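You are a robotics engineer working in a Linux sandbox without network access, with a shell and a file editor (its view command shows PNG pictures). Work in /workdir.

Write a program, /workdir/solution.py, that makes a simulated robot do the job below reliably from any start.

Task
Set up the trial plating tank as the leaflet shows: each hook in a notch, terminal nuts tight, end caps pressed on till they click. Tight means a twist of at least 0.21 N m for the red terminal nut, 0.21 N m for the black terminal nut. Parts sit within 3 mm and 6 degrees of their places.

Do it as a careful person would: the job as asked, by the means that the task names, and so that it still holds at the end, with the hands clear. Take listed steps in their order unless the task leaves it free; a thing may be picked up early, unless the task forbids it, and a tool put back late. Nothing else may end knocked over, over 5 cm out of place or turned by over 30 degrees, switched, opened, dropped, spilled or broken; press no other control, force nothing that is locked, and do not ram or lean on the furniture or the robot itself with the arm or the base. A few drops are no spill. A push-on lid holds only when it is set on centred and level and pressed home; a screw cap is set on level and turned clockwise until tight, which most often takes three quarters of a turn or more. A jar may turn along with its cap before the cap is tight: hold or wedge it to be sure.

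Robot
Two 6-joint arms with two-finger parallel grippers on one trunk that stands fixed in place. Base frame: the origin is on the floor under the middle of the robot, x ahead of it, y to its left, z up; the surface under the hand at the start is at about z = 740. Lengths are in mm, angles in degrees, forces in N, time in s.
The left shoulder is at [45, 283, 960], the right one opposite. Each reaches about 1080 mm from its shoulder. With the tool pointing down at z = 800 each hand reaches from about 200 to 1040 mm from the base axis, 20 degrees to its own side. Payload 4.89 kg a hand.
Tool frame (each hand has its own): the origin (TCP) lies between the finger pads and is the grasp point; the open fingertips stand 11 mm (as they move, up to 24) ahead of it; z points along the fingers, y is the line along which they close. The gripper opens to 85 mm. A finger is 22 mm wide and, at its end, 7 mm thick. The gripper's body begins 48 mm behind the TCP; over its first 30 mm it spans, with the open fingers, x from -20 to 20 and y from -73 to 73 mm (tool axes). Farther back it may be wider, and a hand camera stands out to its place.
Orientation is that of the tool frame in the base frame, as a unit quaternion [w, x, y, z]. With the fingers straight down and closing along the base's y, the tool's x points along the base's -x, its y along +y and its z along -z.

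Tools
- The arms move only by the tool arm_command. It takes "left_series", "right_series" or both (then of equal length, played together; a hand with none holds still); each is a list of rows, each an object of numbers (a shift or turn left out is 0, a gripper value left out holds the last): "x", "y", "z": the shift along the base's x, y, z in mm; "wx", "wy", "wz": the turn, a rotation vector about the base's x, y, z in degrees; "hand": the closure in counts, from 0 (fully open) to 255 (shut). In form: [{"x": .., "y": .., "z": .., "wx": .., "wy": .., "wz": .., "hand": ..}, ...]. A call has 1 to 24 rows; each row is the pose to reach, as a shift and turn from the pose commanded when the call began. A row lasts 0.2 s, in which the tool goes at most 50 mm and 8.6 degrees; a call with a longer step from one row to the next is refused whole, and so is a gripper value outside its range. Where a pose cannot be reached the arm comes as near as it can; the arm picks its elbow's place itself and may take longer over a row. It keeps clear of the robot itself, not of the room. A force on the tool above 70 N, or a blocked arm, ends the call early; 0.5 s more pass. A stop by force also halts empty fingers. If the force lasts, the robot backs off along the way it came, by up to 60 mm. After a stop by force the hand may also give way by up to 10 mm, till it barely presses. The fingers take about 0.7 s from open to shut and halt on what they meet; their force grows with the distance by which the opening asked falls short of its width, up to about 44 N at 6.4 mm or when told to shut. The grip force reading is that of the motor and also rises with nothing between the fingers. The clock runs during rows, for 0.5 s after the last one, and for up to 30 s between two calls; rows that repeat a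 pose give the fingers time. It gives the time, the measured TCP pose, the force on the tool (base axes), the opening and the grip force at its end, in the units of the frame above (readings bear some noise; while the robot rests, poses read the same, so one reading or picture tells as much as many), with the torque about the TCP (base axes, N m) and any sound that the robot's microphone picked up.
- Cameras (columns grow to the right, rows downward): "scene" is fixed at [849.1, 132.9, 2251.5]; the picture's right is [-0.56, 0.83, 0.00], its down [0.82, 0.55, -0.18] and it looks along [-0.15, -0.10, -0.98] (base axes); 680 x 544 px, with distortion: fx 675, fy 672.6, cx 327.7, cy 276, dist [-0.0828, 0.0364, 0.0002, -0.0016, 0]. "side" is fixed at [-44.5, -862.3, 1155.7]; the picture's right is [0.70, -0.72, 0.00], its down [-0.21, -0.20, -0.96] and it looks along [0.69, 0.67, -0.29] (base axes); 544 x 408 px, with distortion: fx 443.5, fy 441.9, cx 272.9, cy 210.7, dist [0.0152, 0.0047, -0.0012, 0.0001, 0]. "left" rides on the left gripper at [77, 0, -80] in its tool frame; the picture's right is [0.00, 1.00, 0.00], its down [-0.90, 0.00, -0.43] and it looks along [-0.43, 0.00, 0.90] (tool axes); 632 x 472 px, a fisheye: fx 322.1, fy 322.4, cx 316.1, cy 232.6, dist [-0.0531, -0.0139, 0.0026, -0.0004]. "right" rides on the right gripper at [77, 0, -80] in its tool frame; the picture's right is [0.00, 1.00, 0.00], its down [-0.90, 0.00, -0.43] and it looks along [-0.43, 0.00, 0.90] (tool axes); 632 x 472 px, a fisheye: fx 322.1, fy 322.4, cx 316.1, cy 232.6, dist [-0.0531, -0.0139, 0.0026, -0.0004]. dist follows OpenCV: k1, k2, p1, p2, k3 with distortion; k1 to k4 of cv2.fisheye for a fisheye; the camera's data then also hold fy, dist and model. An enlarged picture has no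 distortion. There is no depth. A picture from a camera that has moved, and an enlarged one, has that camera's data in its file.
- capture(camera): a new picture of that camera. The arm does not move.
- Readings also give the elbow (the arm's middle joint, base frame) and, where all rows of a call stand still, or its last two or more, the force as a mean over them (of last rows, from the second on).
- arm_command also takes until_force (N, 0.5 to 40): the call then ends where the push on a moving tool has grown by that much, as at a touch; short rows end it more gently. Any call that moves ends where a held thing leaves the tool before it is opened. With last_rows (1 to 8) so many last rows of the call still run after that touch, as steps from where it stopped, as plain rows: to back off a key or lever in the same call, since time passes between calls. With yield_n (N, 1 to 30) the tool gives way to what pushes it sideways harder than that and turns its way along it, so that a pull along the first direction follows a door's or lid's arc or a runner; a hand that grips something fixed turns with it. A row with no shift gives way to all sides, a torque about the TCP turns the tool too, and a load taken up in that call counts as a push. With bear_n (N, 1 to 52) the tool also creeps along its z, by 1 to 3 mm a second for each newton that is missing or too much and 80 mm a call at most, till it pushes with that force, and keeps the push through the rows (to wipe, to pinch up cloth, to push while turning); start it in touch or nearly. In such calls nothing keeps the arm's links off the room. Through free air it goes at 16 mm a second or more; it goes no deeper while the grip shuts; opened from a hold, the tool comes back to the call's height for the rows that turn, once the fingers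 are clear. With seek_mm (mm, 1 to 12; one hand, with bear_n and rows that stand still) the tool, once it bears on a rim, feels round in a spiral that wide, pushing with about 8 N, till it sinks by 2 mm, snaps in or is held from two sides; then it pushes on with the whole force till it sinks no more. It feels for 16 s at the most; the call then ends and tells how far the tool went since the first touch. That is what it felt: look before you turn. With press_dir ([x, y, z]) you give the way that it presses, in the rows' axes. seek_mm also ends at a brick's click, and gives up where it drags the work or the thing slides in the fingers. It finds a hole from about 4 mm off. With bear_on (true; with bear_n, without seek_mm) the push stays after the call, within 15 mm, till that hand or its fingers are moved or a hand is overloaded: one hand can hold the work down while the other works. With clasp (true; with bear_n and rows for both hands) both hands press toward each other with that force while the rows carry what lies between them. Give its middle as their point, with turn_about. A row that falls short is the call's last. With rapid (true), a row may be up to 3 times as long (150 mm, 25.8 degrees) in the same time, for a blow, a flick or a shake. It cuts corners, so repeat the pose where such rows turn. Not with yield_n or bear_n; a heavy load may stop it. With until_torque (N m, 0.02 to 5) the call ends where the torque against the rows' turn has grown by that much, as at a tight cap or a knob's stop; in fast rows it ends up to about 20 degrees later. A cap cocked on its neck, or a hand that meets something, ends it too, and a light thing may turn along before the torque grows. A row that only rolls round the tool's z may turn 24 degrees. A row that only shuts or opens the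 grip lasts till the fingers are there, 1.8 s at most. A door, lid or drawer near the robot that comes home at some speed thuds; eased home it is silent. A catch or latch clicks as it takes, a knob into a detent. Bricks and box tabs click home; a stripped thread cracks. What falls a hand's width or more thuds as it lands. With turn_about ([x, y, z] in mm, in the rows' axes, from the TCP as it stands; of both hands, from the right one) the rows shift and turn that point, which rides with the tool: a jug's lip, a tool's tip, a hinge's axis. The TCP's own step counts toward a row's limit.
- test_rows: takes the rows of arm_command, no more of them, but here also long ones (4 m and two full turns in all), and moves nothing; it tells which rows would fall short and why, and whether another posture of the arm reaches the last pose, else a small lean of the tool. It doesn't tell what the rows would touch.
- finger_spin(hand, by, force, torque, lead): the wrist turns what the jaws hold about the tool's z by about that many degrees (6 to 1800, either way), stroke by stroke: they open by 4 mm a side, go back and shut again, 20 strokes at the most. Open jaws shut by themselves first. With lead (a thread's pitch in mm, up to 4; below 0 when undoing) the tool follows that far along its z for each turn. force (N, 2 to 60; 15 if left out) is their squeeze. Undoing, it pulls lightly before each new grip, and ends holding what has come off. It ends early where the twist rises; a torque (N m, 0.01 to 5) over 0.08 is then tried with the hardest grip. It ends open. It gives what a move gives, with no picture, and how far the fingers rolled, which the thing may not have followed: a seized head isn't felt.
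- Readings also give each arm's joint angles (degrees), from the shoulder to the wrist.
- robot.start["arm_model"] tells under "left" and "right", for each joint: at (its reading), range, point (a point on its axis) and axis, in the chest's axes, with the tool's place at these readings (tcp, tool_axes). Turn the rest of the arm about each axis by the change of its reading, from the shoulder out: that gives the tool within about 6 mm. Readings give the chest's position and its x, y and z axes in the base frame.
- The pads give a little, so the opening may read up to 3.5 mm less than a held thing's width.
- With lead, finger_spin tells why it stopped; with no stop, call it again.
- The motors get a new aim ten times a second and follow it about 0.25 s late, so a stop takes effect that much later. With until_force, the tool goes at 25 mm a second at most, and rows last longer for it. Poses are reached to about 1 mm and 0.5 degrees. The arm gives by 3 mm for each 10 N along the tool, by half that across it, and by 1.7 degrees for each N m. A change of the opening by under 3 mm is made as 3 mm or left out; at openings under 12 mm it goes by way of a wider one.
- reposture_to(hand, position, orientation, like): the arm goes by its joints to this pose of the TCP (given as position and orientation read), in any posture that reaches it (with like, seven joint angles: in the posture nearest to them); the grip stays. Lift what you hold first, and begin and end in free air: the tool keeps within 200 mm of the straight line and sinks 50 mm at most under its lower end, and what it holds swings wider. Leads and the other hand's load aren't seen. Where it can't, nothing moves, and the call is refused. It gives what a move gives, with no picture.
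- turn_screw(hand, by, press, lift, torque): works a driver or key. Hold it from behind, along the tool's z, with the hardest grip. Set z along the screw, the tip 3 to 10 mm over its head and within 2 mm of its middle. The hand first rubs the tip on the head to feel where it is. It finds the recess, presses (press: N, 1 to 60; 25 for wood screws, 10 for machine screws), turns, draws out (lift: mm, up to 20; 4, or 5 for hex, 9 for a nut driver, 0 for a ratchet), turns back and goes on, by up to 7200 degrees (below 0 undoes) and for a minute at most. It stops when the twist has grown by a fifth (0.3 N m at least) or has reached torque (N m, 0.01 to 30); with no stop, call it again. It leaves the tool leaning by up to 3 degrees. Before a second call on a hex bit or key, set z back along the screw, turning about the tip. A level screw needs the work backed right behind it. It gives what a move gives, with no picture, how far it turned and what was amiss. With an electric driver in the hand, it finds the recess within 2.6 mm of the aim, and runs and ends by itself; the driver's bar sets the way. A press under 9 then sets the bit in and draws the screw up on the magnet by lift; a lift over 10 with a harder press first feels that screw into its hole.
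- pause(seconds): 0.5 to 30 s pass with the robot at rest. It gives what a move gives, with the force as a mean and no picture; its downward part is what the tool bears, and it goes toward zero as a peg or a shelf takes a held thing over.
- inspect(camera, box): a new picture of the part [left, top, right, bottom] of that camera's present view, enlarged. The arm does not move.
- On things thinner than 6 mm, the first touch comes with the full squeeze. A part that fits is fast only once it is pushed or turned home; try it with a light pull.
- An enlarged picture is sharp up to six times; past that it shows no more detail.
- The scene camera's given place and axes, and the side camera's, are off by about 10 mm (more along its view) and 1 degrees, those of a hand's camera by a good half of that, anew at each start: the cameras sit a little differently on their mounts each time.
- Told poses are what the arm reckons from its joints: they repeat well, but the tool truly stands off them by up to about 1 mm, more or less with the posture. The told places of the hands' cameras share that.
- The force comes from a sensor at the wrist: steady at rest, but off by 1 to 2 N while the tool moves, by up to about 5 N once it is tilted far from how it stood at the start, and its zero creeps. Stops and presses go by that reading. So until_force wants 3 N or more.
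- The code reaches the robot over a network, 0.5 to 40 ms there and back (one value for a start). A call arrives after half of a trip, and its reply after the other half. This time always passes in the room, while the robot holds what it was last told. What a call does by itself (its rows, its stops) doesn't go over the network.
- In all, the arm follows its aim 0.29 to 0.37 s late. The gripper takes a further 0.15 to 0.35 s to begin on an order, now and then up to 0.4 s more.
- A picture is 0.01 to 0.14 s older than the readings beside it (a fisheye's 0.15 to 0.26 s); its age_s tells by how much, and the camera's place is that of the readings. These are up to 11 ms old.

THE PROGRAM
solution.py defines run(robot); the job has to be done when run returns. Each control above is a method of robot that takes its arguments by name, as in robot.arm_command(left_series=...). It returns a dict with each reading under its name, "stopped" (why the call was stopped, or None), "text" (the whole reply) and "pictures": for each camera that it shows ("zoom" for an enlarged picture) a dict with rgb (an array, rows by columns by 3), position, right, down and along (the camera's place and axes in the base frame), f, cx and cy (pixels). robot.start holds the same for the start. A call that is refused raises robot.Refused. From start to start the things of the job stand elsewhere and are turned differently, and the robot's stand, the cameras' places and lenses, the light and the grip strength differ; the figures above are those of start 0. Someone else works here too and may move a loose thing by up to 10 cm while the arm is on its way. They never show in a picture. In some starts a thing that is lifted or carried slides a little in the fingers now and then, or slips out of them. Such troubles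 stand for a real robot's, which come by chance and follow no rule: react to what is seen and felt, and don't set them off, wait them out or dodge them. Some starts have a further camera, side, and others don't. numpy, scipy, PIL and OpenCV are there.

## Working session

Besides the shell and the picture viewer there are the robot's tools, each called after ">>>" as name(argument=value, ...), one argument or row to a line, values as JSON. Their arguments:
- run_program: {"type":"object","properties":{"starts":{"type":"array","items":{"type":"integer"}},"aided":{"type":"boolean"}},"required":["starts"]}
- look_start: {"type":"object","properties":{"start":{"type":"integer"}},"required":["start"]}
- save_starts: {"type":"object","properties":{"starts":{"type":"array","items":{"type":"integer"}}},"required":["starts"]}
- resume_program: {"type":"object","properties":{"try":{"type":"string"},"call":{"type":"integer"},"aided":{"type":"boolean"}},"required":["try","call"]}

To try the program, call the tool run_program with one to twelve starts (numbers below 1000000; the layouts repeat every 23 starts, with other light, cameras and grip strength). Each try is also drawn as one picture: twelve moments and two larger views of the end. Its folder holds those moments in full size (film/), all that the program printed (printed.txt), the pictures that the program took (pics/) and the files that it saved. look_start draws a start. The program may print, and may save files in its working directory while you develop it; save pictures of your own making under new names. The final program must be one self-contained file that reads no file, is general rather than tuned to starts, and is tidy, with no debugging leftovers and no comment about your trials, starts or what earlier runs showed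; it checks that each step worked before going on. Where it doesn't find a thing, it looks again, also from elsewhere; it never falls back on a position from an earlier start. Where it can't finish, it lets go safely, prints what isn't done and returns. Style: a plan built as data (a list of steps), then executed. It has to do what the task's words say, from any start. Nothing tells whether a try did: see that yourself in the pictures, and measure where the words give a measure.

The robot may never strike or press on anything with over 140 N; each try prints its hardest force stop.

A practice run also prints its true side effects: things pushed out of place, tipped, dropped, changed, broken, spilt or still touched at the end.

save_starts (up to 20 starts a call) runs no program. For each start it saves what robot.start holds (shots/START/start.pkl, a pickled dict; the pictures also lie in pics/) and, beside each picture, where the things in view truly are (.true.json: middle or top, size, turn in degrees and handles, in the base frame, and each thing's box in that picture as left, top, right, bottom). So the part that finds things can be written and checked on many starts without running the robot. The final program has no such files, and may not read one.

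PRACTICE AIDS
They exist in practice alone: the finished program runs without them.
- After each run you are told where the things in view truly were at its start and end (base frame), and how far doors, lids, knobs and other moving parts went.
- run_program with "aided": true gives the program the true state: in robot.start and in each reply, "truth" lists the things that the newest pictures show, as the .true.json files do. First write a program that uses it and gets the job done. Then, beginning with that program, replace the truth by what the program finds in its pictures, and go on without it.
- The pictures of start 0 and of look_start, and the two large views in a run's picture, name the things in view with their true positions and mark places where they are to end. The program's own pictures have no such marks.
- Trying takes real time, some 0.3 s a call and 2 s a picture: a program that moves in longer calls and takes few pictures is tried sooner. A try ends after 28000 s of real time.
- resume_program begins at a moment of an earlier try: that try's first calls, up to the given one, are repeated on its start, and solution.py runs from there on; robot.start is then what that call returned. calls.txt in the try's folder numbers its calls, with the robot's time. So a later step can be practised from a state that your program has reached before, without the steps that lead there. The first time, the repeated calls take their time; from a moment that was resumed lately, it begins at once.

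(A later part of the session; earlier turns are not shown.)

```bash
cd /workdir && ls && wc -l src/* && python3 w/tr.py '024*' 2>&1 | cut -c1-900
```

```text
cache
pics
runs
shots
solution.py
src
src_ctx4
src_ctx6
src_ctx7
start0
w
   129 src/00_head.py
   149 src/10_shape.py
    83 src/15_models.py
   173 src/20_fit.py
   100 src/30_world.py
   354 src/40_arm.py
   158 src/50_lines.py
   303 src/55_detect.py
   235 src/60_scout.py
   466 src/70_grips.py
    90 src/75_room.py
   130 src/78_inspect.py
   375 src/80_work.py
    46 src/90_job.py
  2791 total
024_start40 (cf)(cf)(cf)(cf)(cf)(comb)(comb) #-2 #-1 #0 ks1, #1 khs-0, #2 ks0, #3 ks1, #4 ks1, #5 ks1, #6 ks8,T #7 ks8,T #8 ks8,T #9 ks4,* #10 ks4,* #11 kr(cf) ks3,* #12 ks3, #13 kh<t8:19><c725 the fingers did not get hold of the panel>h<t8:12><c738 the fingers did not get hold of the panel>h<t8:22><c752 the fingers did not get hold of the panel>h<t8:18><c766 the fingers did not get hold of the panel>h<t8:15><c780 the fingers did not get hold of the panel>r<t5:6>(cf) khs1, #14 k<sight F 0.06 n72>(cf(comb) no)(AGAIN)(SEARCH)(comb)[[<panel [754,40,792] z[-0.31,0.0,0.95] s0.64>]] kr(cf) khs0, #15 khs1, #16 k<unshi T 0.42 n89>hs0, #17 k<shut 13.20><g2 0.20 0.59 [-1.6,-1.0,-2.5,10.8,17.7,-5.9] n95>r(cf) khs-0, #18 k<shut 14.50><g2 0.14 0.71 [0.4,-1.1,-2.6,13.1,13.1,-2.2] n103>r(cf) khs-1, #-1 review<ss True 0.40 [0.1,0.8,-1.0,-0.4,-0.2,-60.0] n111> #-1 END@2833
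024_start41 (cf)(cf)(cf)(comb)(cf) #-2 #-1 #0 ks<g2 0.62 0.62 [-0.2,0.5,0.1,-0.2,-0.1,3.6] n3>1, #1 ks4, #2 ks0, #3 ks1, #4 ks1, #5 ks1, #6 ks<g2 0.45 0.45 [0.5,0.2,-0.3,-0.3,-0.3,0.0] n27><ss True 0.42 [0.5,0.2,0.4,0.0,0.1,0.2] n28>22,21,10,<c384 finger_spin it has come off its thread and is still held><c386 the nut went on askew>s<g2 0.54 0.54 [-0.7,0.5,-3.0,-0.0,0.2,-0.0] n29>s<g2 0.40 0.40 [-0.3,0.2,-0.2,0.5,0.6,0.0] n30>8,<c413 the nut went on askew><LOAD right 40.30 27.20 <red nut [598,-212,917] z[-0.0,-0.01,1.0] s0.00>>r(cf(comb) no) kr(cf) ks<ss True 0.44 [0.5,-0.5,0.2,-0.1,-0.1,-0.3] n38>30,30,30,30,30,30,30,30,30,30,30,30,<c564 the red nut does not go into its seat>r(cf) ks<ss True 0.44 [0.4,-0.5,0.2,-0.1,-0.1,-0.2] n43>30,30,30,30,30,30,30,30,29,29,30,29,<c658 the red nut does not go into its seat>s<ss True 0.45 [0.4,-0.4,0.2,-0.2,-0.1,-0.3] n45>30,30,30,29,30,30,30,30,30,30,3
024_start44 (cf)(cf)(cf)(cf)(cf)(comb) #-2 #-1 #0 ks0, #1 khs0, #2 ks0, #3 ks0, #4 ks0, #5 ks0, #6 ks8,T #7 ks8,T #8 ks8,T #9 ks4,* #10 ks3,* #11 kr(cf) ks3,* #12 ks6, #13 khs-1, #14 k<unshi T 0.42 n65>s8,8,6, #15 khs-1, #16 ks6, #17 khs-1, #18 khs-1, #-1 review<ss True 0.44 [-0.4,0.4,-0.7,-0.1,-0.0,-75.0] n93> #-1 END@2121
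024_start46 (cf)(cf)(cf)(cf)(cf)(cf) #-2 #-1 #0 ks<g2 0.65 0.65 [-0.6,-0.0,-0.0,0.1,-0.0,-5.1] n3>s-0, #1 kh<g2 0.64 0.64 [-0.1,-3.1,0.2,2.1,-0.6,1.6] n8>hs0, #2 ks0, #3 ks1, #4 k<t8:13>(cf(comb)[[<cathode bar [707,352,748] z[0.0,0.03,1.0] s0.55>]] no)<c368 the fingers did not get hold of the cathode bar> khs0, #5 ks0, #6 ks8,T #7 ks7,T #8 ks8,T #9 ks3,* #10 ks4,* #11 ks3,* #12 k<c639 stopped in row 11 (right hand): the held thing left the tool; the commanded pose is now the measured one><c639 the right arm was stopped in row 11 (right hand): the held thing left the tool; the commanded pose is now the ><LOAD right 0.00 38.00 <panel [478,-427,794] z[0.97,-0.11,0.23] s0.00>>(SEARCH)(comb)[[<panel [477,-427,744] z[0.97,-0.11,0.23] s0.63>]] khs0, #13 khs<g2 0.57 0.70 [0.0,-0.5,-6.0,0.1,0.8,-0.9] n64>s-1, #14 ks26,21,3, #15 khs<g2 0.40 0.63 [-0.4,-0.5,-9.7,-0.5,-0.2,-0.5] n76>s-0, #16 kh<g2 0
024_start47 (cf)(cf)(cf)(cf)(cf)(cf)(cf)(cf)(cf)(cf)(cf)(cf)(cf)(cf)(cf)(cf)(comb)missing {'red nut': 1} #-2 SLIDEtank(reloc)(cf) k<shut 20.30><g2 0.63 0.63 [0.5,-0.4,-0.4,-1.0,-1.6,4.7] n2>r<c587 arm_command stopped in row 14 (right hand): the held thing left the tool; the commanded pose is now the measured one><HEARD thud><c587 the right arm did not get there (stopped in row 14 (right hand): the held thing left the tool; the commanded p><LOAD right 0.00 20 <anode [731,-66,952] z[0.52,-0.54,0.66] s0.00>>(SEARCH)(comb)(cf) #-1 SLIDEtank(reloc) #0 ks1, #1 khs0, #2 ks0, #3 ks0, #4 ks1, #5 ks0, #6 ks<g2 0.44 0.44 [0.5,0.4,-0.5,1.2,-0.4,0.0] n30>8,T #7 k<shut 0.00>(cf(comb)[[<black nut [488,-353,751] z[-0.0,-0.0,1.0] s0.51>]](cf) no)<c926 the fingers did not get hold of the black nut> kr(cf) kr(cf) ks8,T #8(AGAIN)(SEARCH)(comb)[[<red nut [599,-558,753] z[-0.71,-0.7,0.0] s0.56>]] kr(cf) ks<g2
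024_start48 (cf)(cf)(comb) #-2 #-1 #0 ks-0, #1 ks-0, #2 ks-0, #3 ks1, #4 ks1, #5 ks<c335 the left arm did not get there (None)><LOAD left 40.80 13.20 <anode bar [699,-70,925] z[-0.08,0.0,1.0] s0.00>>r<c337 arm_command stopped in row 23 (left hand): the held thing left the tool; the commanded pose is now the measured one><c337 the left arm did not get there (stopped in row 23 (left hand): the held thing left the tool; the commanded pos><LOAD left 0.00 41 <anode bar [490,80,874] z[0.04,-0.01,1.0] s0.00>>(SEARCH)(comb)[[<anode bar [603,271,753] z[-0.3,-0.34,0.89] s0.65>]] k<unshi F 0.16 n24><g2 0.24 0.72 [-28.2,-0.8,-35.3,0.1,56.7,-1.0] n25>h<c380 arm_command stopped in row 10 (left hand): the held thing left the tool; the commanded pose is now the measured one><c380 the left arm did not get there (stopped in row 10 (left hand): the held thing left the tool; the commanded pos><LOAD left 0.0
024_start49 (cf)(cf)(cf)(cf)(cf)(cf)(cf)(cf)(comb) #-2 #-1 #0 ks0, #1 khs-0, #2 ks0, #3 ks0, #4 ks<c491 arm_command stopped in row 20 (left hand): the held thing left the tool; the commanded pose is now the measured one><c491 the left arm did not get there (stopped in row 20 (left hand): the held thing left the tool; the commanded pos><LOAD left 0.00 13.20 <cathode bar [581,28,915] z[-0.0,-0.0,1.0] s0.00>>(SEARCH)(comb)[[<cathode bar [647,44,833] z[0.45,-0.76,0.47] s0.54>]] khs0, #5 k<t12:5><t8:4>(cf)<c582 the anode bar did not come free> k<t12:5><t8:2>(cf)<c604 the anode bar did not come free> k<t8:47><t8:63>(cf(comb)[[<anode bar [683,208,762] z[-0.0,0.0,1.0] s0.65>]] no)<c652 the anode bar did not come free> kr(cf) ks0, #6 ks<g2 0.34 0.34 [0.9,0.1,1.2,-0.1,0.0,0.0] n36>8,T #7 ks8,T #8 kr<c785 arm_command stopped in row 8 (right hand): the held thing left the tool; the commanded pose is
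024_start50 (cf)(cf)(cf)(cf)(cf)(cf)(cf)(cf) #-2 #-1 #0 ks1, #1 k<unshi F 0.35 n6>hs0, #2 ks1, #3 ks1, #4 k<g2 0.21 0.39 [2.7,-3.6,-6.9,3.7,-4.3,3.3] n20>r(cf) ks0, #5 k<sight F 0.11 n25>(cf(comb)[[<anode bar [571,161,758] z[-0.08,0.0,1.0] s0.62>]] no) k<unshi F 0.07 n27><g2 0.18 0.64 [16.2,-0.7,-30.2,-0.0,-46.2,0.6] n28>hs1, #6 ks8,T #7 ks8,T #8 kr(cf) ks8,T #9 ks3,* #10 ks4,* #11 ks3,* #12 khs1,<al 0.45 [0.1,0.7]> #13 khs0, #14 khs<g2 0.60 0.60 [0.9,-0.2,2.0,0.2,0.6,0.3] n75>3, #15 khs-1, #16 ks7, #17 khs1, #18 k<shut 20.00><g2 0.30 0.70 [0.8,0.5,0.5,0.5,-9.2,0.7] n95>r(cf) ks<al 0.44 [-0.3,0.1]>3, #-1 review<ss True 0.42 [-0.1,0.4,-0.7,-0.3,-0.1,-75.0] n102> #-1 END@2491
024_start51 (cf)(cf)(cf)(cf)(cf)(cf)(cf)(cf)(comb) #-2 #-1 #0 ks0, #1 ks3, #2 ks-0, #3 ks1, #4 ks0, #5 ks0, #6 ks<g2 0.44 0.44 [0.2,-0.4,0.4,-0.1,0.1,-0.0] n27>9,T #7 ks8,T #8 k<sight T 0.40 n33>r(cf) khs8,T #9 ks4,* #10 ks<al 0.43 [-0.9,0.1]>3,* #11 ks4,* #12 khs2, #13 khs<c736 arm_command stopped in row 5 (left hand): the held thing left the tool; the commanded pose is now the measured one><HEARD thud,thud><c736 the left arm did not get there (stopped in row 5 (left hand): the held thing left the tool; the commanded pose><LOAD left 0.00 23.40 <panel [489,164,937] z[0.13,0.48,0.87] s0.00>>(SEARCH)(comb)[[<panel [472,153,752] z[0.3,0.95,0.0] s0.60>]] khs<c789 arm_command stopped in row 17 (left hand): the held thing left the tool; the commanded pose is now the measured one><HEARD thud><c789 the left arm did not get there (stopped in row 17 (left hand): the held thing left the tool; the c
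024_start52 (cf)(cf)(cf)(cf)(cf)(cf)(cf)(cf)(cf)(cf)(comb) #-2 SLIDErack(reloc) kr<c328 arm_command stopped in row 5 (right hand): the held thing left the tool; the commanded pose is now the measured one><HEARD thud,thud><c328 the right arm did not get there (stopped in row 5 (right hand): the held thing left the tool; the commanded po><LOAD right 0.00 20.00 <panel [947,-138,913] z[-0.32,-0.92,0.23] s0.00>>(SEARCH)(comb) #-1 SLIDErack(reloc) #0 ks0, #1 khs0, #2 ks0, #3 ks1, #4 ks2, #5 k<shut 13.90><g2 0.21 0.69 [-0.5,1.0,0.4,5.2,-0.1,4.5] n25>r(cf) ks1, #6 ks9,T #7 kr(cf) ks<g2 0.51 0.51 [-0.0,-0.4,-3.1,-0.1,-0.1,0.0] n39>s8,T #8 k<shut 0.00>(cf(comb)[[<red nut [660,161,750] z[0.01,-0.01,1.0] s0.55>]] no)<c752 the fingers did not get hold of the red nut> ks9,T #9 ks3,* #10 ks4,* #11 k<shut 18.00><g2 0.47 0.53 [-0.7,0.1,1.1,-0.2,5.4,-0.2] n56>r(cf) ks4,* #12 khs1, #13 k<sight F 0.12 n67>(
024_start53 (cf)(cf)(cf)(cf)(cf)(cf)(cf)missing {'cradle': 1} #-2 #-1 #0 ks-0, #1 ks4, #2 ks0, #3 ks0, #4 ks1, #5 k<unshi F 0.18 n22><g2 0.40 0.69 [-10.0,-0.1,-34.8,1.4,28.8,-0.8] n23>hs0, #6 ks8,T #7 k<shut 0.00>(cf(comb)[[<black nut [621,-400,751] z[-0.0,0.0,1.0] s0.54>]] no)<c460 the fingers did not get hold of the black nut> ks8,T #8 ks8,T #9 ks4,* #10 kr(cf) ks3,* #11 k<shut 17.60>r(cf) ks3,* #12 khs1,<al 0.43 [-0.1,0.5]> #13 khs<al 0.43 [-0.2,0.4]>0, #14 k<shut 0.00>(cf(comb)[[<panel [863,-326,744] z[-0.19,0.95,0.23] s0.71>]] no)<c823 the fingers did not get hold of the panel> k<shut 40.00><g2 0.42 0.62 [3.6,-19.5,-6.7,16.8,5.4,-7.5] n71>r<c844 arm_command stopped in row 10 (right hand): the held thing left the tool; the commanded pose is now the measured one><HEARD thud,thud,thud><c844 the right arm did not get there (stopped in row 10 (right hand): the held thing left the tool; t
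024_start54 (cf)(cf)(cf)(cf)(cf)(cf)(comb)(cf no)(comb)missing {'thermometer': 1} #-2 #-1 #0 ks<g2 0.71 0.71 [0.2,0.0,-1.7,-0.0,-0.0,3.7] n3>0, #1(AGAIN)(SEARCH)(comb)[[<thermometer [503,79,815] z[-0.99,0.08,0.07] s0.49>]](cf no)(comb)(AGAIN)(SEARCH)(comb)[[<thermometer [528,75,807] z[-1.0,0.07,-0.02] s0.52>]](cf no)(comb)(AGAIN)(SEARCH)(comb)[[<thermometer [498,72,754] z[-0.99,0.09,0.09] s0.47>]](cf no)(comb)(AGAIN) #-1 END@2713
```

```bash
cd /workdir && cat src/80_work.py
```

```text
# ---------------------------------------------------------------------------------------------
# Carrying the moves out
# ---------------------------------------------------------------------------------------------

MOVES_PER_STEP, COSTLY = 40, 16.0
NUT_TORQUE, NUT_PITCH = 0.3, 1.25
ENTERED = {"red nut": 11.5, "black nut": 11.5, "cap": 5.5, "panel": 3.5, "anode": 3.5}


def probes(kind, height):
    """Sideways shifts to try when a part is stopped at a height over its seat."""
    if kind in HANGERS:
        return np.outer((0, 1, -1, 2, -2), 1.2 * EY if height > 9 else 2 * EX)
    return np.vstack([0 * EZ, 1.5 * bearing(np.arange(0, 360, 90)), 2.7 * bearing(np.arange(30, 390, 60))])


class Worker:
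    def __init__(self, rig, scout):
        self.rig, self.scout, self.world = rig, scout, rig.world
        self.inspector, self.dead_ends, self.unseated = Inspector(rig, scout), 0, 0
        self.actions = {"pick": self.pick, "pass": self.hand_over, "rest": self.put_down, "seat": self.seat, "slide": self.slide}

    @property
    def carrier(self):
        return next((arm for arm in self.rig.arms if arm.held), None)

    @property
    def displaced(self):
        return [thing for thing in self.world.things if thing.home is not None]

    @cached_property
    def cramped(self):
        return [part for part in self.world.loose if hemmed_in(self.rig, part)]

    def done(self, step):
        if step is CLEAR:
            return not any(part in self.world.things and not part.rests for part in self.cramped)
        return not self.displaced if step is TIDY else any(thing.seat is step for thing in self.world.things)

    def do(self, step):
        """Make moves until a step is done, and any before it that have come undone. A move that
        fails is mistrusted from then on."""
        trouble, self.dead_ends, moves = "too many moves", 0, 0
        while moves < MOVES_PER_STEP + 8 * self.unseated:
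            move, moves = NO_MOVE, moves + 1
            try:
                self.mind_load()
                if self.done(step) and not self.carrier:
                    return
                due = next(one for one in PLAN if one is step or one.kind and not self.done(one))
                move = self.next_move(due)
                if move.action:
                    self.actions[move.action](move, due)
            except Setback as setback:
                trouble = setback
                if move.action:
                    move.part.failed.append(move.hold)
        raise Impasse(f"{step.label}: {trouble}")

    def next_move(self, step):
        arm = self.carrier
        if arm:
            seats = arm.firm and arm.held.kind == step.kind and not self.done(step) and not self.world.sunken
            return Planner(self.rig, arm.held, step if seats else None).onward(arm, inverse(arm.grip), arm.width)
        if step is CLEAR:
            part = next(part for part in self.cramped if part in self.world.things and not part.rests)
            move = making_room(self.rig, part)
            if not move.action or len(part.failed) > 5:
                self.cramped.remove(part)
            return move
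        if step is TIDY:
            return cheapest(sliding(self.rig, fixture, fixture.home) for fixture in self.displaced)
        parts = [part for part in self.world.loose if part.kind == step.kind]
        for part in parts:
            if part.kind not in SMALL and self.inspector.sits(part.pose, step):
                part.seat = step
                return NO_MOVE
        if self.world.sunken:
            parts = self.world.sunken
            best = cheapest(fishing(self.rig, part, step) for part in parts)
        else:
            best = cheapest(Planner(self.rig, part, step).picking() for part in parts)
            if best.cost > COSTLY:
                best = next((move for move in (making_room(self.rig, part) for part in parts) if move.action), best)
        if not best.action:
            self.look_again(step.kind, parts)
        return best

    def look_again(self, kind, parts):
        """No move was found: see whether the parts lie otherwise than thought, or find further ones."""
        self.dead_ends += 1
        if self.dead_ends > 3:
            raise Impasse(f"no {kind} can be got at" if parts else f"no further {kind} was found")
        for part in parts:
            self.scout.confirm(part)
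        if kind in self.scout.missing():
            self.scout.search(kind, self.world.tank.middle)

    def mind_load(self):
        """Notice a part that has slipped, and look for it if it has left the fingers."""
        arm = self.carrier
        if arm and not arm.holds:
            part, arm.held = arm.load, None
            arm.back_off()
            arm.spread(WIDE_OPEN)
            self.scout.search(part.kind, part.middle)
        elif arm and abs(arm.opening - arm.width) > 4:
            arm.width, arm.firm = round(arm.opening), False

    def wind_up(self):
        """Put down what is in hand, put back what was slid aside, and take the hands away."""
        with suppress(Impasse):
            self.do(TIDY)
        for arm in 2 * self.rig.arms:
            arm.park()

    # --- taking hold and letting go

    def approach(self, move):
        move.arm.other.park()
        move.arm.spread(move.width + move.gape)
        move.arm.travel(move.part.pose @ move.hold @ shift(z=-STAND_OFF))

    def take(self, move, T):
        """Go in from the stand-off and close the fingers on the part at its pose, or come out again."""
        arm, tool = move.arm, T @ move.hold
        arm.settle(tool @ shift(z=-STAND_OFF))
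        left = arm.creep(tool, 8, 4)
        if (arm.creep(tool, 4, 1) if 1 < left < 8 else left) < 2.5:
            arm.spread(0)
            if (1 if move.skewed else move.width - 3.5) < arm.opening < move.width + 3:
                arm.width = round(arm.opening) if move.skewed else move.width
                return
            arm.spread(move.width + move.gape)
        arm.creep(tool @ shift(z=-STAND_OFF), 15)
        raise Setback(f"the fingers did not get hold of the {move.part.kind}")

    def note_grip(self, move, T):
        """The part that was at this pose is now held, midway between the pads."""
        arm = move.arm
        arm.held, arm.grip, arm.firm = move.part, inverse(arm.pose) @ T, not move.skewed
        arm.grip[1, 3] = inverse(move.hold)[1, 3]

    def let_go(self, arm, gape):
        """Open the fingers and draw them back. Gives the part, which stays where it is."""
        part, arm.held = arm.held, None
        part.pose = arm.pose @ arm.grip
        self.world.things.append(part)
        arm.spread(arm.width + gape)
        arm.back_off()
        return part

    def regauge(self, arm, arms=None, guesses=()):
        """Measure the grip afresh. Tells whether it is as the last move was planned for."""
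        before = arm.load.pose
        views = self.inspector.pictures(arms or self.inspector.post_watcher(arm), arm.load)
        if not self.inspector.gauge(arm, views, guesses):
            arm.firm = False
            return False
        return alike(before, arm.load.pose)

    # --- the moves

    def pick(self, move, step):
        arm, part = move.arm, move.part
        self.approach(move)
        if not self.inspector.sight(arm, part) and not part.confirmed:
            part.confirmed = self.scout.confirm(part)
            return
        part.confirmed = False
        if not alike(part.pose, move.pose, 5, 12):
            return
        try:
            self.take(move, part.pose)
            self.draw_out(move, step)
        except Setback:
            if not arm.held:
                self.scout.confirm(part)
            raise
        if arm.held and (move.skewed or not self.inspector.unshifted(arm)):
            self.regauge(arm, guesses=[arm.load.pose @ squared(move.hold, arm.width)])

    def draw_out(self, move, step):
        """Take the gripped part along its way out; if it sticks, put it back. A cap that sticks on
        its peg is fast, and a nut that sticks on its post has only to be tightened."""
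        arm, part = move.arm, move.part
        self.world.things.remove(part)
        self.note_grip(move, part.pose)
        if part.seat:
            self.unfasten(arm)
        way = [arm.pose]
        for corner in moved(way[0], move.way_out):
            if arm.creep(corner, 12) > 4:
                for T in way[::-1]:
                    arm.creep(T, 8)
                fast = part.kind in SMALL and part.kind == step.kind and self.inspector.on_post(part, step)
                if fast and part.kind in NUTS:
                    self.tighten(arm, part.pose, 0)
                self.let_go(arm, GAPE if fast else move.gape)
                if not fast:
                    raise Setback(f"the {part.kind} did not come free")
                part.pose, part.seat = self.world.tank.pose @ shift(*step.place), step
                return
            way.append(corner)

    def unfasten(self, arm):
        """Free the gripped part of its seat: a cap is pulled off and a nut unscrewed."""
        arm.held.seat, self.unseated = None, min(self.unseated + 1, 30)
        if arm.held.kind == "cap":
            arm.creep(moved(arm.pose, 25 * EZ), 40, 2)
        for _ in range(4 if arm.held.kind in NUTS else 0):
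            self.rig.call("finger_spin", hand=arm.name, by=-1050, force=40, torque=1, lead=-NUT_PITCH)
            if arm.opening < arm.width + 1:
                break
        arm.spread(0)

    def hand_over(self, move, step):
        taker, giver = move.arm, move.arm.other
        taker.spread(move.width + GAPE)
        giver.travel(move.pose @ inverse(giver.grip))
        taker.travel(move.pose @ move.hold @ shift(z=-STAND_OFF))
        if self.regauge(giver, [giver, taker]):
            T = giver.load.pose
            self.take(move, T)
            self.note_grip(move, T)
            giver.held = None
            giver.spread(giver.width + GAPE)
            giver.back_off()

    def put_down(self, move, step):
        arm = move.arm
        arm.other.park()
        arm.travel(moved(move.pose, 60 * EZ) @ move.hold)
        if arm.firm and not self.inspector.unshifted(arm) and not self.regauge(arm):
            return
        arm.other.park()
        if arm.creep(moved(move.pose, 10 * EZ) @ move.hold, 5) < 3:
            arm.creep(moved(move.pose, -6 * EZ) @ move.hold, 4, 1.5)
        part = self.let_go(arm, GAPE)
        part.failed, part.rests = [], part.rests + 1
        self.scout.confirm(part)

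    def slide(self, move, step):
        arm, fixture = move.arm, move.part
        self.approach(move)
        try:
            self.take(move, fixture.pose)
            grip = inverse(arm.pose) @ fixture.pose
            fixture.home = fixture.pose if fixture.home is None else fixture.home
            with suppress(Setback):
                arm.creep(move.pose @ inverse(grip), 40 if fixture.kind == "tank" else 25, 4)
            arm.relax()
            self.world.carry(fixture, pose(fixture.pose[:3, :3], [*(arm.pose @ grip)[:2, 3], fixture.pose[2, 3]]))
            arm.spread(move.width + move.gape)
            arm.back_off()
        finally:
            self.scout.relocate(fixture)
        if alike(fixture.pose, fixture.home, 20, 10):
            fixture.home = None
        for part in self.world.loose:
            if (part.kind == step.kind or step is CLEAR and part in self.cramped) and fixture.distance(part.middle)[0] < 160:
                self.scout.confirm(part)

    def seat(self, move, step):
        arm, part, spot = move.arm, move.part, move.pose[:3, 3]
        hover, tool = moved(move.pose, (step.entry + HOVER) * EZ), move.pose @ move.hold
        arm.travel(hover @ move.hold)
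        self.rig.heard, rolls = "", tool @ turn(EZ, np.arange(0, 360 if step.kind in NUTS else 1, 60))
        arm.claims = [*rolls[arm.reaches(rolls)], tool @ shift(z=-STAND_OFF), moved(tool, step.entry / 2 * EZ)]
        try:
            arms = self.inspector.post_watcher(arm, spot)
            seat = self.aim(arm, arms, move.pose, step)
            if seat is not None and step.kind in HANGERS:
                for height in (step.entry, 27):
                    arm.creep(moved(seat, height * EZ + 5 * seat[:3, 1]) @ inverse(arm.grip), 6)
                seat = self.aim(arm, arms, move.pose, step)
            if seat is not None:
                seat = self.insert(arm, seat @ shift(y=-0.5 * (step.kind in HANGERS)), step, move.drop)
                self.finish(arm, arms, seat, move.pose, step)
        finally:
            arm.claims = []
            if arm.held and arm.holds and arm.load.pose[2, 3] < hover[2, 3] - 10:
                arm.creep(moved(arm.pose, (hover[2, 3] - arm.load.pose[2, 3]) * EZ), 15)

    # --- seating

    def aim(self, arm, arms, seat, step):
        """Measure the part in hand and its seat. Gives the pose that this arm has to bring the
        part to, or None if things have shifted so that the move must be planned anew."""
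        tank, before = self.world.tank, arm.load.pose
        views = self.inspector.pictures(arms, arm.load, seat[:3, 3])
        drift = self.inspector.align(views, self.inspector.base(step), seat[:3, 3])
        if drift is None:
            self.scout.relocate(tank)
            return None
        if differ(drift @ seat, seat)[0] > 3:
            self.world.carry(tank, drift @ tank.pose)
            return None
        arm.firm = self.inspector.gauge(arm, views)
        if not (arm.firm and alike(before, arm.load.pose)):
            return None
        if step.kind in SMALL and not self.inspector.verify(self.inspector.bar_at(step), views):
            return None
        if step.kind in SMALL:
            arm.grip = pose(frame(-EZ, arm.grip[:3, 0]), arm.grip[:3, 3])
        return drift @ seat

    def lower(self, arm, seat, step, drop):
        """Let the part straight down over a seat till it touches. Gives its height then."""
        hold, heights, bottom = inverse(arm.grip), [arm.load.pose[2, 3] - seat[2, 3]], drop or -2.5
        arm.settle(moved(seat, heights[0] * EZ) @ hold)
        while heights[-1] > bottom:
            near = heights[-1] < 24 or step.kind in INSTRUMENTS and -22 < heights[-1] - step.entry < 8
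            heights.append(max(bottom, heights[-1] - (1.5 if near else 5)))
        arm.feel(moved(seat, np.outer(heights, EZ)) @ hold, 5)
        return arm.load.pose[2, 3] - seat[2, 3]

    def insert(self, arm, seat, step, drop):
        """Bring the part down into its seat, feeling round where it is stopped. Gives the seat as felt."""
        height, entered = self.lower(arm, seat, step, drop), max(ENTERED.get(step.kind, 6), drop + 1.5)
        while height > entered:
            for aside in probes(step.kind, height):
                arm.line(moved(arm.pose, (seat[2, 3] + height + 4 - arm.load.pose[2, 3]) * EZ))
                reached = self.lower(arm, seat @ shift(*aside), step, drop)
                if reached < max(height - 3, entered):
                    seat, height = seat @ shift(*aside), reached
                    break
            else:
                raise Setback(f"the {step.kind} does not go into its seat")
        return seat

    def finish(self, arm, arms, felt, seat, step):
        """Fasten the part if need be, let go of it and check it."""
        if step.kind in NUTS:
            self.tighten(arm, felt, 1200)
        part = self.let_go(arm, GAPE if step.kind in NUTS else 10)
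        if step.kind == "cap" and not self.press_home(arm, felt):
            self.scout.confirm(part)
            raise Setback("the cap did not click")
        part.pose, part.seat, part.failed, arm.claims = seat, step, [], []
        if step.kind not in SMALL:
            self.inspector.verify(part, self.inspector.pictures(arms, part, seat[:3, 3]))

    def tighten(self, arm, seat, least):
        """Screw the nut down till the twist is reached, with the tool on the post's axis from the
        second stroke on. If that takes less than the least turn, it is cocked and is taken off again."""
        turn_made = 0
        for by in (150, 1050, 1050, 1050, 1050):
            reply = self.rig.call("finger_spin", hand=arm.name, by=by, force=20, torque=NUT_TORQUE, lead=NUT_PITCH)
            turn_made += reply["fingers rolled"]
            if "torque asked for" in (reply["stopped"] or ""):
                break
            arm.settle(pose(arm.pose[:3, :3], [*seat[:2, 3], arm.pose[2, 3]]), 0.6)
        else:
            self.scout.confirm(self.let_go(arm, GAPE))
            raise Setback("the nut did not get tight")
        if turn_made < least:
            self.rig.call("finger_spin", hand=arm.name, by=-turn_made - 360, force=30, lead=-NUT_PITCH)
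            raise Setback("the nut went on askew")

    def press_home(self, arm, seat):
        """Press on the cap with the shut fingertips. Tells whether it has clicked."""
        above = arm.pose
        top = pose(above[:3, :3], seat[:3, 3] + EZ * (SHAPES["cap"].bounds[1, 2] + finger_reach(0)))
        arm.spread(0)
        arm.creep(moved(top, 7 * EZ), 5)
        for force in (28, 40):
            arm.creep(moved(top, -16 * EZ), force, 1)
            arm.follow(between(arm.pose, moved(arm.pose, 5 * EZ)))
            if "snap" in self.rig.heard:
                break
        arm.follow(between(arm.pose, above, 30))
        return "snap" in self.rig.heard
```

```bash
cd /workdir && python3 w/tr.py '024_start41' 6 6 -v 2>&1 | cut -c1-3500; ls runs/024_start41 | head -30; cat runs/024_start41/printed.txt | head -20
```

```text
024_start41 
#6@562
 c344 > pick pick red nut r c2.8 w27 tip[0,0,7] rel0 tilt1 at[545,-372,739] | sight True 0.51 [0.3,-0.4,0.0] n25 | unshifted True 0.50 28.10 n26
 c357 > seat seat red nut r c0.0 w27 tip[0,0,7] rel0 tilt0 at[598,-212,872] | align 0.50 [-0.2,0.1] [[-0.0,0.2]] | gauge 2 0.45 0.45 [0.5,0.2,-0.3,-0.3,-0.3,0.0] n27 | align 0.51 [-0.2,0.1] [[-0.0,0.1]] | shows_seated True 0.42 [0.5,0.2,0.4,0.0,0.1,0.2] n28 | lower 21.59 [0.0,-0.3,-0.8] | lower 21.30 [0.4,-0.3,-0.5] | lower 9.69 [-0.4,0.6,1.2] | spin 150.00 | spin 689.00 | STOPPED finger_spin the twist at the wrist rose to the torque asked for | spin 137.00 | STOPPED finger_spin it has come off its thread and is still held | spin -691.00
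 c386 ! seat the nut went on askew
 c387 > seat seat red nut r c1.4 w27 tip[-1,0,7] rel0 tilt0 at[598,-212,872] | align 0.51 [-0.6,0.6] [[-0.4,0.7]] | gauge 2 0.54 0.54 [-0.7,0.5,-3.0,-0.0,0.2,-0.0] n29
 c394 > seat seat red nut r c1.1 w27 tip[0,-1,11] rel0 tilt0 at[598,-212,872] | align 0.50 [0.0,0.4] [[0.6,0.4]] | gauge 2 0.40 0.40 [-0.3,0.2,-0.2,0.5,0.6,0.0] n30 | align 0.54 [0.1,0.4] [[0.1,0.0]] | shows_seated True 0.60 [0.1,0.2,-0.1,0.2,-0.1,-0.4] n31 | lower 7.82 [0.1,0.3,1.3] | spin 150.00 | STOPPED finger_spin the twist at the wrist rose to the torque asked for | spin 478.00 | spin -681.00
 c413 ! seat the nut went on askew | LOAD right 40.30 27.20 <red nut [598,-212,917] z[-0.0,-0.01,1.0] s0.00>
 c414 > put_down rest red nut r c4.6 w40 tip[0,-1,12] rel0 tilt0 at[400,25,740]
 c421 > confirm <red nut [400,25,745] z[-0.0,0.0,1.0] s0.58>
 c436 > comb [399.65,24.82,752.63] 110 None n5 | = confirm False
 c455 > pick pick red nut r c5.5 w27 tip[2,0,7] rel15 tilt15 at[522,-119,738] | sight True 0.55 [0.8,-0.1,0.0] n32 | unshifted True 0.55 28.10 n33
 c469 > put_down rest red nut r c4.6 w27 tip[2,1,7] rel15 tilt15 at[400,25,740] | unshifted True 0.60 28.10 n34 | touch 4 4.77
 c476 > confirm <red nut [400,25,749] z[0.0,0.0,1.0] s0.59> | = confirm True
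 c485 > pick pick red nut r c0.8 w27 tip[0,0,7] rel0 tilt1 at[400,25,739] | sight True 0.53 [-0.7,-0.6,0.1] n35 | unshifted True 0.57 26.70 n36
 c498 > seat seat red nut r c0.0 w27 tip[0,0,6] rel0 tilt0 at[598,-212,872] | align 0.47 [-0.6,0.5] [[-0.2,0.3]] | gauge 2 0.54 0.54 [0.3,-0.6,0.4,-0.1,-0.3,-0.0] n37 | align 0.48 [-0.4,0.5] [[-0.0,0.1]] | shows_seated True 0.44 [0.5,-0.5,0.2,-0.1,-0.1,-0.3] n38 | lower 29.92 [-0.3,1.2,1.5] | lower 29.72 [-0.3,0.8,1.4] | lower 29.92 [0.4,1.2,1.5] | lower 29.92 [-0.6,1.1,1.9] | lower 29.83 [-0.3,0.6,2.2] | lower 29.82 [0.8,0.2,1.6] | lower 29.92 [0.1,-0.1,1.2] | lower 29.92 [0.1,-0.1,0.9] | lower 29.61 [-0.4,0.6,1.2] | lower 30.02 [0.4,0.1,1.0] | lower 29.83 [1.1,0.1,1.0] | lower 29.52 [0.0,0.6,1.5]
 c564 ! seat the red nut does not go into its seat
 c564 > put_down rest red nut r c7.6 w27 tip[0,1,6] rel0 tilt0 at[400,25,740] | unshifted True 0.56 26.70 n39 | touch 4 5.41
 c572 > confirm <red nut [400,25,750] z[0.0,-0.01,1.0] s0.65> | = confirm True
 c581 > pick pick red nut r c0.8 w27 tip[0,0,7] rel0 tilt1 at[400,25,739] | sight True 0.54 [-0.2,-0.1,0.1] n40 | unshifted True 0.53 26.40 n41
 c593 > seat seat red nut r c0.0 w27 tip[0,0,7] rel0 tilt0 at[598,-212,872] | align 0.46 [-0.6,0.5] [[-0.4,0.3]] | gauge 2 0.52 0.52 [-0.0,-0.5,-0.1,-0.0,0.2,0.0] n42 | align 0.48 [-0.4,0.5] [[-0.0,0.1]] | shows_seated True 0.44 [0.4,-0.5,0.2,-0.1,-0.1,-0.2] n43 | lower 29.77 [0.3,-0.7,1.2] | lower 29.77 [-0.1,0.1,2.1] | lower 29.97 [0.2,0.4,1.3] | lower 29.87 [-0.3,-0.3,1.1] | lower 29.67 [0.8,0.8,1.0] | lower 29.78 [0.8,0.7,1.6] | lower 29.67 [0.6,0.7,0.9] | lower 29.66 [0.9,0.4,1.0] | lower 29.47 [0.2,0.2,1.2] | lower 29.47 [0.7,0.3,1.2] | lower 29.58 [0.4,-0.5,2.0] | lower 29.47 [0.6,0.0,1.0]
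 c658 ! seat the red nut does not go into its seat
 c658 > seat seat red nut r c1.4 w27 tip[0,1,7] rel0 tilt0 at[598,-212,872] | align 0.46 [-0.5,0.5] [[-0.2,0.5]] | gauge 2 0.53 0.53 [0.0,-0.1,0.1,0.1,0.4,0.0] n44 | align 0.49 [-0.4,0.5] [[-0.0,0.1]] | shows_seated True 0.45 [0.4,-0.4,0.2,-0.2,-0.1,-0.3] n45 | lower 29.77 [0.8,0.7,2.3] | lower 29.68 [0.2,0.5,1.8] | lower 29.68 [0.0,0.1,1.3] | lower 29.37 [-0.2,0.5,1.3] | lower 29.57 [1.4,0.6,2.2] | lower 29.87 [0.8,0.7,1.5] | lower 29.57 [-0.2,0.8,1.2] | lower 29.67 [0.2,0.4,2.3] | lower 29.57 [-0.7,1.0,1.7] | lower 29.68 [0.2,0.7,0.7] | lower 29.58 [0.9,0.8,0.7] | lower 29.68 [0.2,0.5,1.7]
 c724 ! seat the red nut does not go into its seat
 c724 > seat seat red nut r c2.9 w27 tip[0,1,7] rel0 tilt0 at[598,-212,872] | align 0.48 [-0.6,0.3] [[-0.2,0.2]] | gauge 2 0.53 0.53 [0.2,-0.0,0.3,0.0,0.1,0.0] n46 | align 0.49 [-0.4,0.3] [[-0.0,0.0]] | shows_seated True 0.44 [0.5,-0.5,0.2,-0.2,-0.2,-0.2] n47 | lower 30.04 [-0.3,0.8,0.3] | lower 29.84 [-1.0,0.7,0.9] | lower 29.84 [0.1,0.7,2.0] | lower 29.73 [0.5,1.7,1.4] | lower 29.94 [0.5,0.6,1.3] | lower 29.94 [0.4,1.0,1.8] | lower 29.74 [0.9,0.4,1.0] | lower 29.83 [0.5,0.8,1.8] | lower 30.04 [0.3,0.2,1.7] | lower 29.74 [0.9,0.9,1.1] | lower 29.84 [0.5,0.6,1.6] | lower 29.64 [0.3,1.0,1.2]
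 c790 ! seat the red nut does not go into its seat
 c790 > seat seat red nut r c4.3 w27 tip[0,1,7] rel0 tilt0 at[598,-212,872] | align 0.46 [-0.6,0.4] [[-0.4,0.2]] | gauge 2 0.52 0.52 [-0.0,0.0,0.0,0.0,0.4,0.0] n48 | align 0.48 [-0.4,0.4] [[-0.0,0.1]] | shows_seated True 0.44 [0.5,-0.5,0.1,-0.2,-0.2,-0.2] n49 | lower 29.75 [1.1,0.3,1.0] | lower 29.85 [0.2,0.9,1.3] | lower 29.95 [0.8,0.1,2.2] | lower 29.75 [1.0,0.8,1.2] | lower 29.85 [0.5,0.2,0.0] | lower 29.85 [0.8,0.1,1.8] | lower 29.95 [0.2,1.6,1.6] | lower 29.75 [0.2,0.4,2.2] | lower 29.75 [0.1,0.8,1.3] | lower 29.66 [-0.3,1.3,1.4] | lower 29.76 [0.1,0.7,1.4] | lower 29.85 [0.2,0.7,1.9]
 c856 ! seat the red nut does not go into its seat
 c856 > seat seat red nut r c5.8 w27 tip[0,1,7] rel0 tilt0 at[598,-212,872] | align 0.47 [-0.6,0.6] [[-0.2,0.3]] | gauge 2 0.52 0.52 [0.1,0.0,0.1,0.1,0.0,0.0] n50 | align 0.48 [-0.4,0.6] [[-0.0,0.1]] | shows_seated True 0.44 [0.5,-0.4,0.2,-0.2,-0.2,-0.3] n51 | lower 30.07 [0.4,0.3
calls.txt
film
film.png
log.json
n001_c176.jpg
n002_c185.jpg
n003_c190.jpg
n004_c201.jpg
n005_c206.jpg
n006_c214.jpg
n007_c220.jpg
n008_c229.jpg
n009_c235.jpg
n010_c244.jpg
n011_c250.jpg
n012_c261.jpg
n013_c266.jpg
n014_c274.jpg
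n015_c280.jpg
n016_c289.jpg
n017_c294.jpg
n018_c302.jpg
n019_c307.jpg
n020_c316.jpg
n021_c321.jpg
n022_c329.jpg
n023_c335.jpg
n024_c344.jpg
n025_c349.jpg
n026_c357.jpg
Stopped early: front red nut: the red nut does not go into its seat.
Not done: front red nut, black nut, back red nut, front end cap, middle end cap, back end cap, panel at -60 mm, panel at 0 mm, panel at 60 mm, front anode at -40 mm, front anode at 40 mm, back anode at -40 mm, back anode at 40 mm.
1837 112 2106 197
```

```bash
cd /workdir && python3 w/ns.py 024_start41 25 26 27 28 29 30 31 32 38 && ls runs/024_start41 | tail -8; cat w/ns.py
```

```text
n096_c2092.jpg
pics
printed.txt
snaps.pkl
solution.py
state.pkl
survey.pkl
trace.txt
import sys,glob,cv2,numpy as np
d=glob.glob('/workdir/runs/'+sys.argv[1])[0]; tiles=[]
for k in sys.argv[2:]:
    im=cv2.imread(glob.glob(f'{d}/n{int(k):03d}_*.jpg')[0]); im=im[:int(np.nonzero(im.max((1,2))>20)[0][-1])+1]
    im=cv2.resize(im,None,fx=400/im.shape[0],fy=400/im.shape[0],interpolation=cv2.INTER_AREA)[:400,:1600]; cv2.putText(im,k,(4,18),0,0.6,(0,0,255),2); tiles.append(im)
rows=[[]]
for t in tiles:
    if sum(x.shape[1] for x in rows[-1])+t.shape[1]>1620: rows.append([])
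    rows[-1].append(t)
rows=[np.hstack([cv2.copyMakeBorder(t,0,400-t.shape[0],0,0,0) for t in r]) for r in rows]; w=max(r.shape[1] for r in rows)
cv2.imwrite('/workdir/w/a.png',np.vstack([cv2.copyMakeBorder(r,0,0,0,w-r.shape[1],0) for r in rows]))
```

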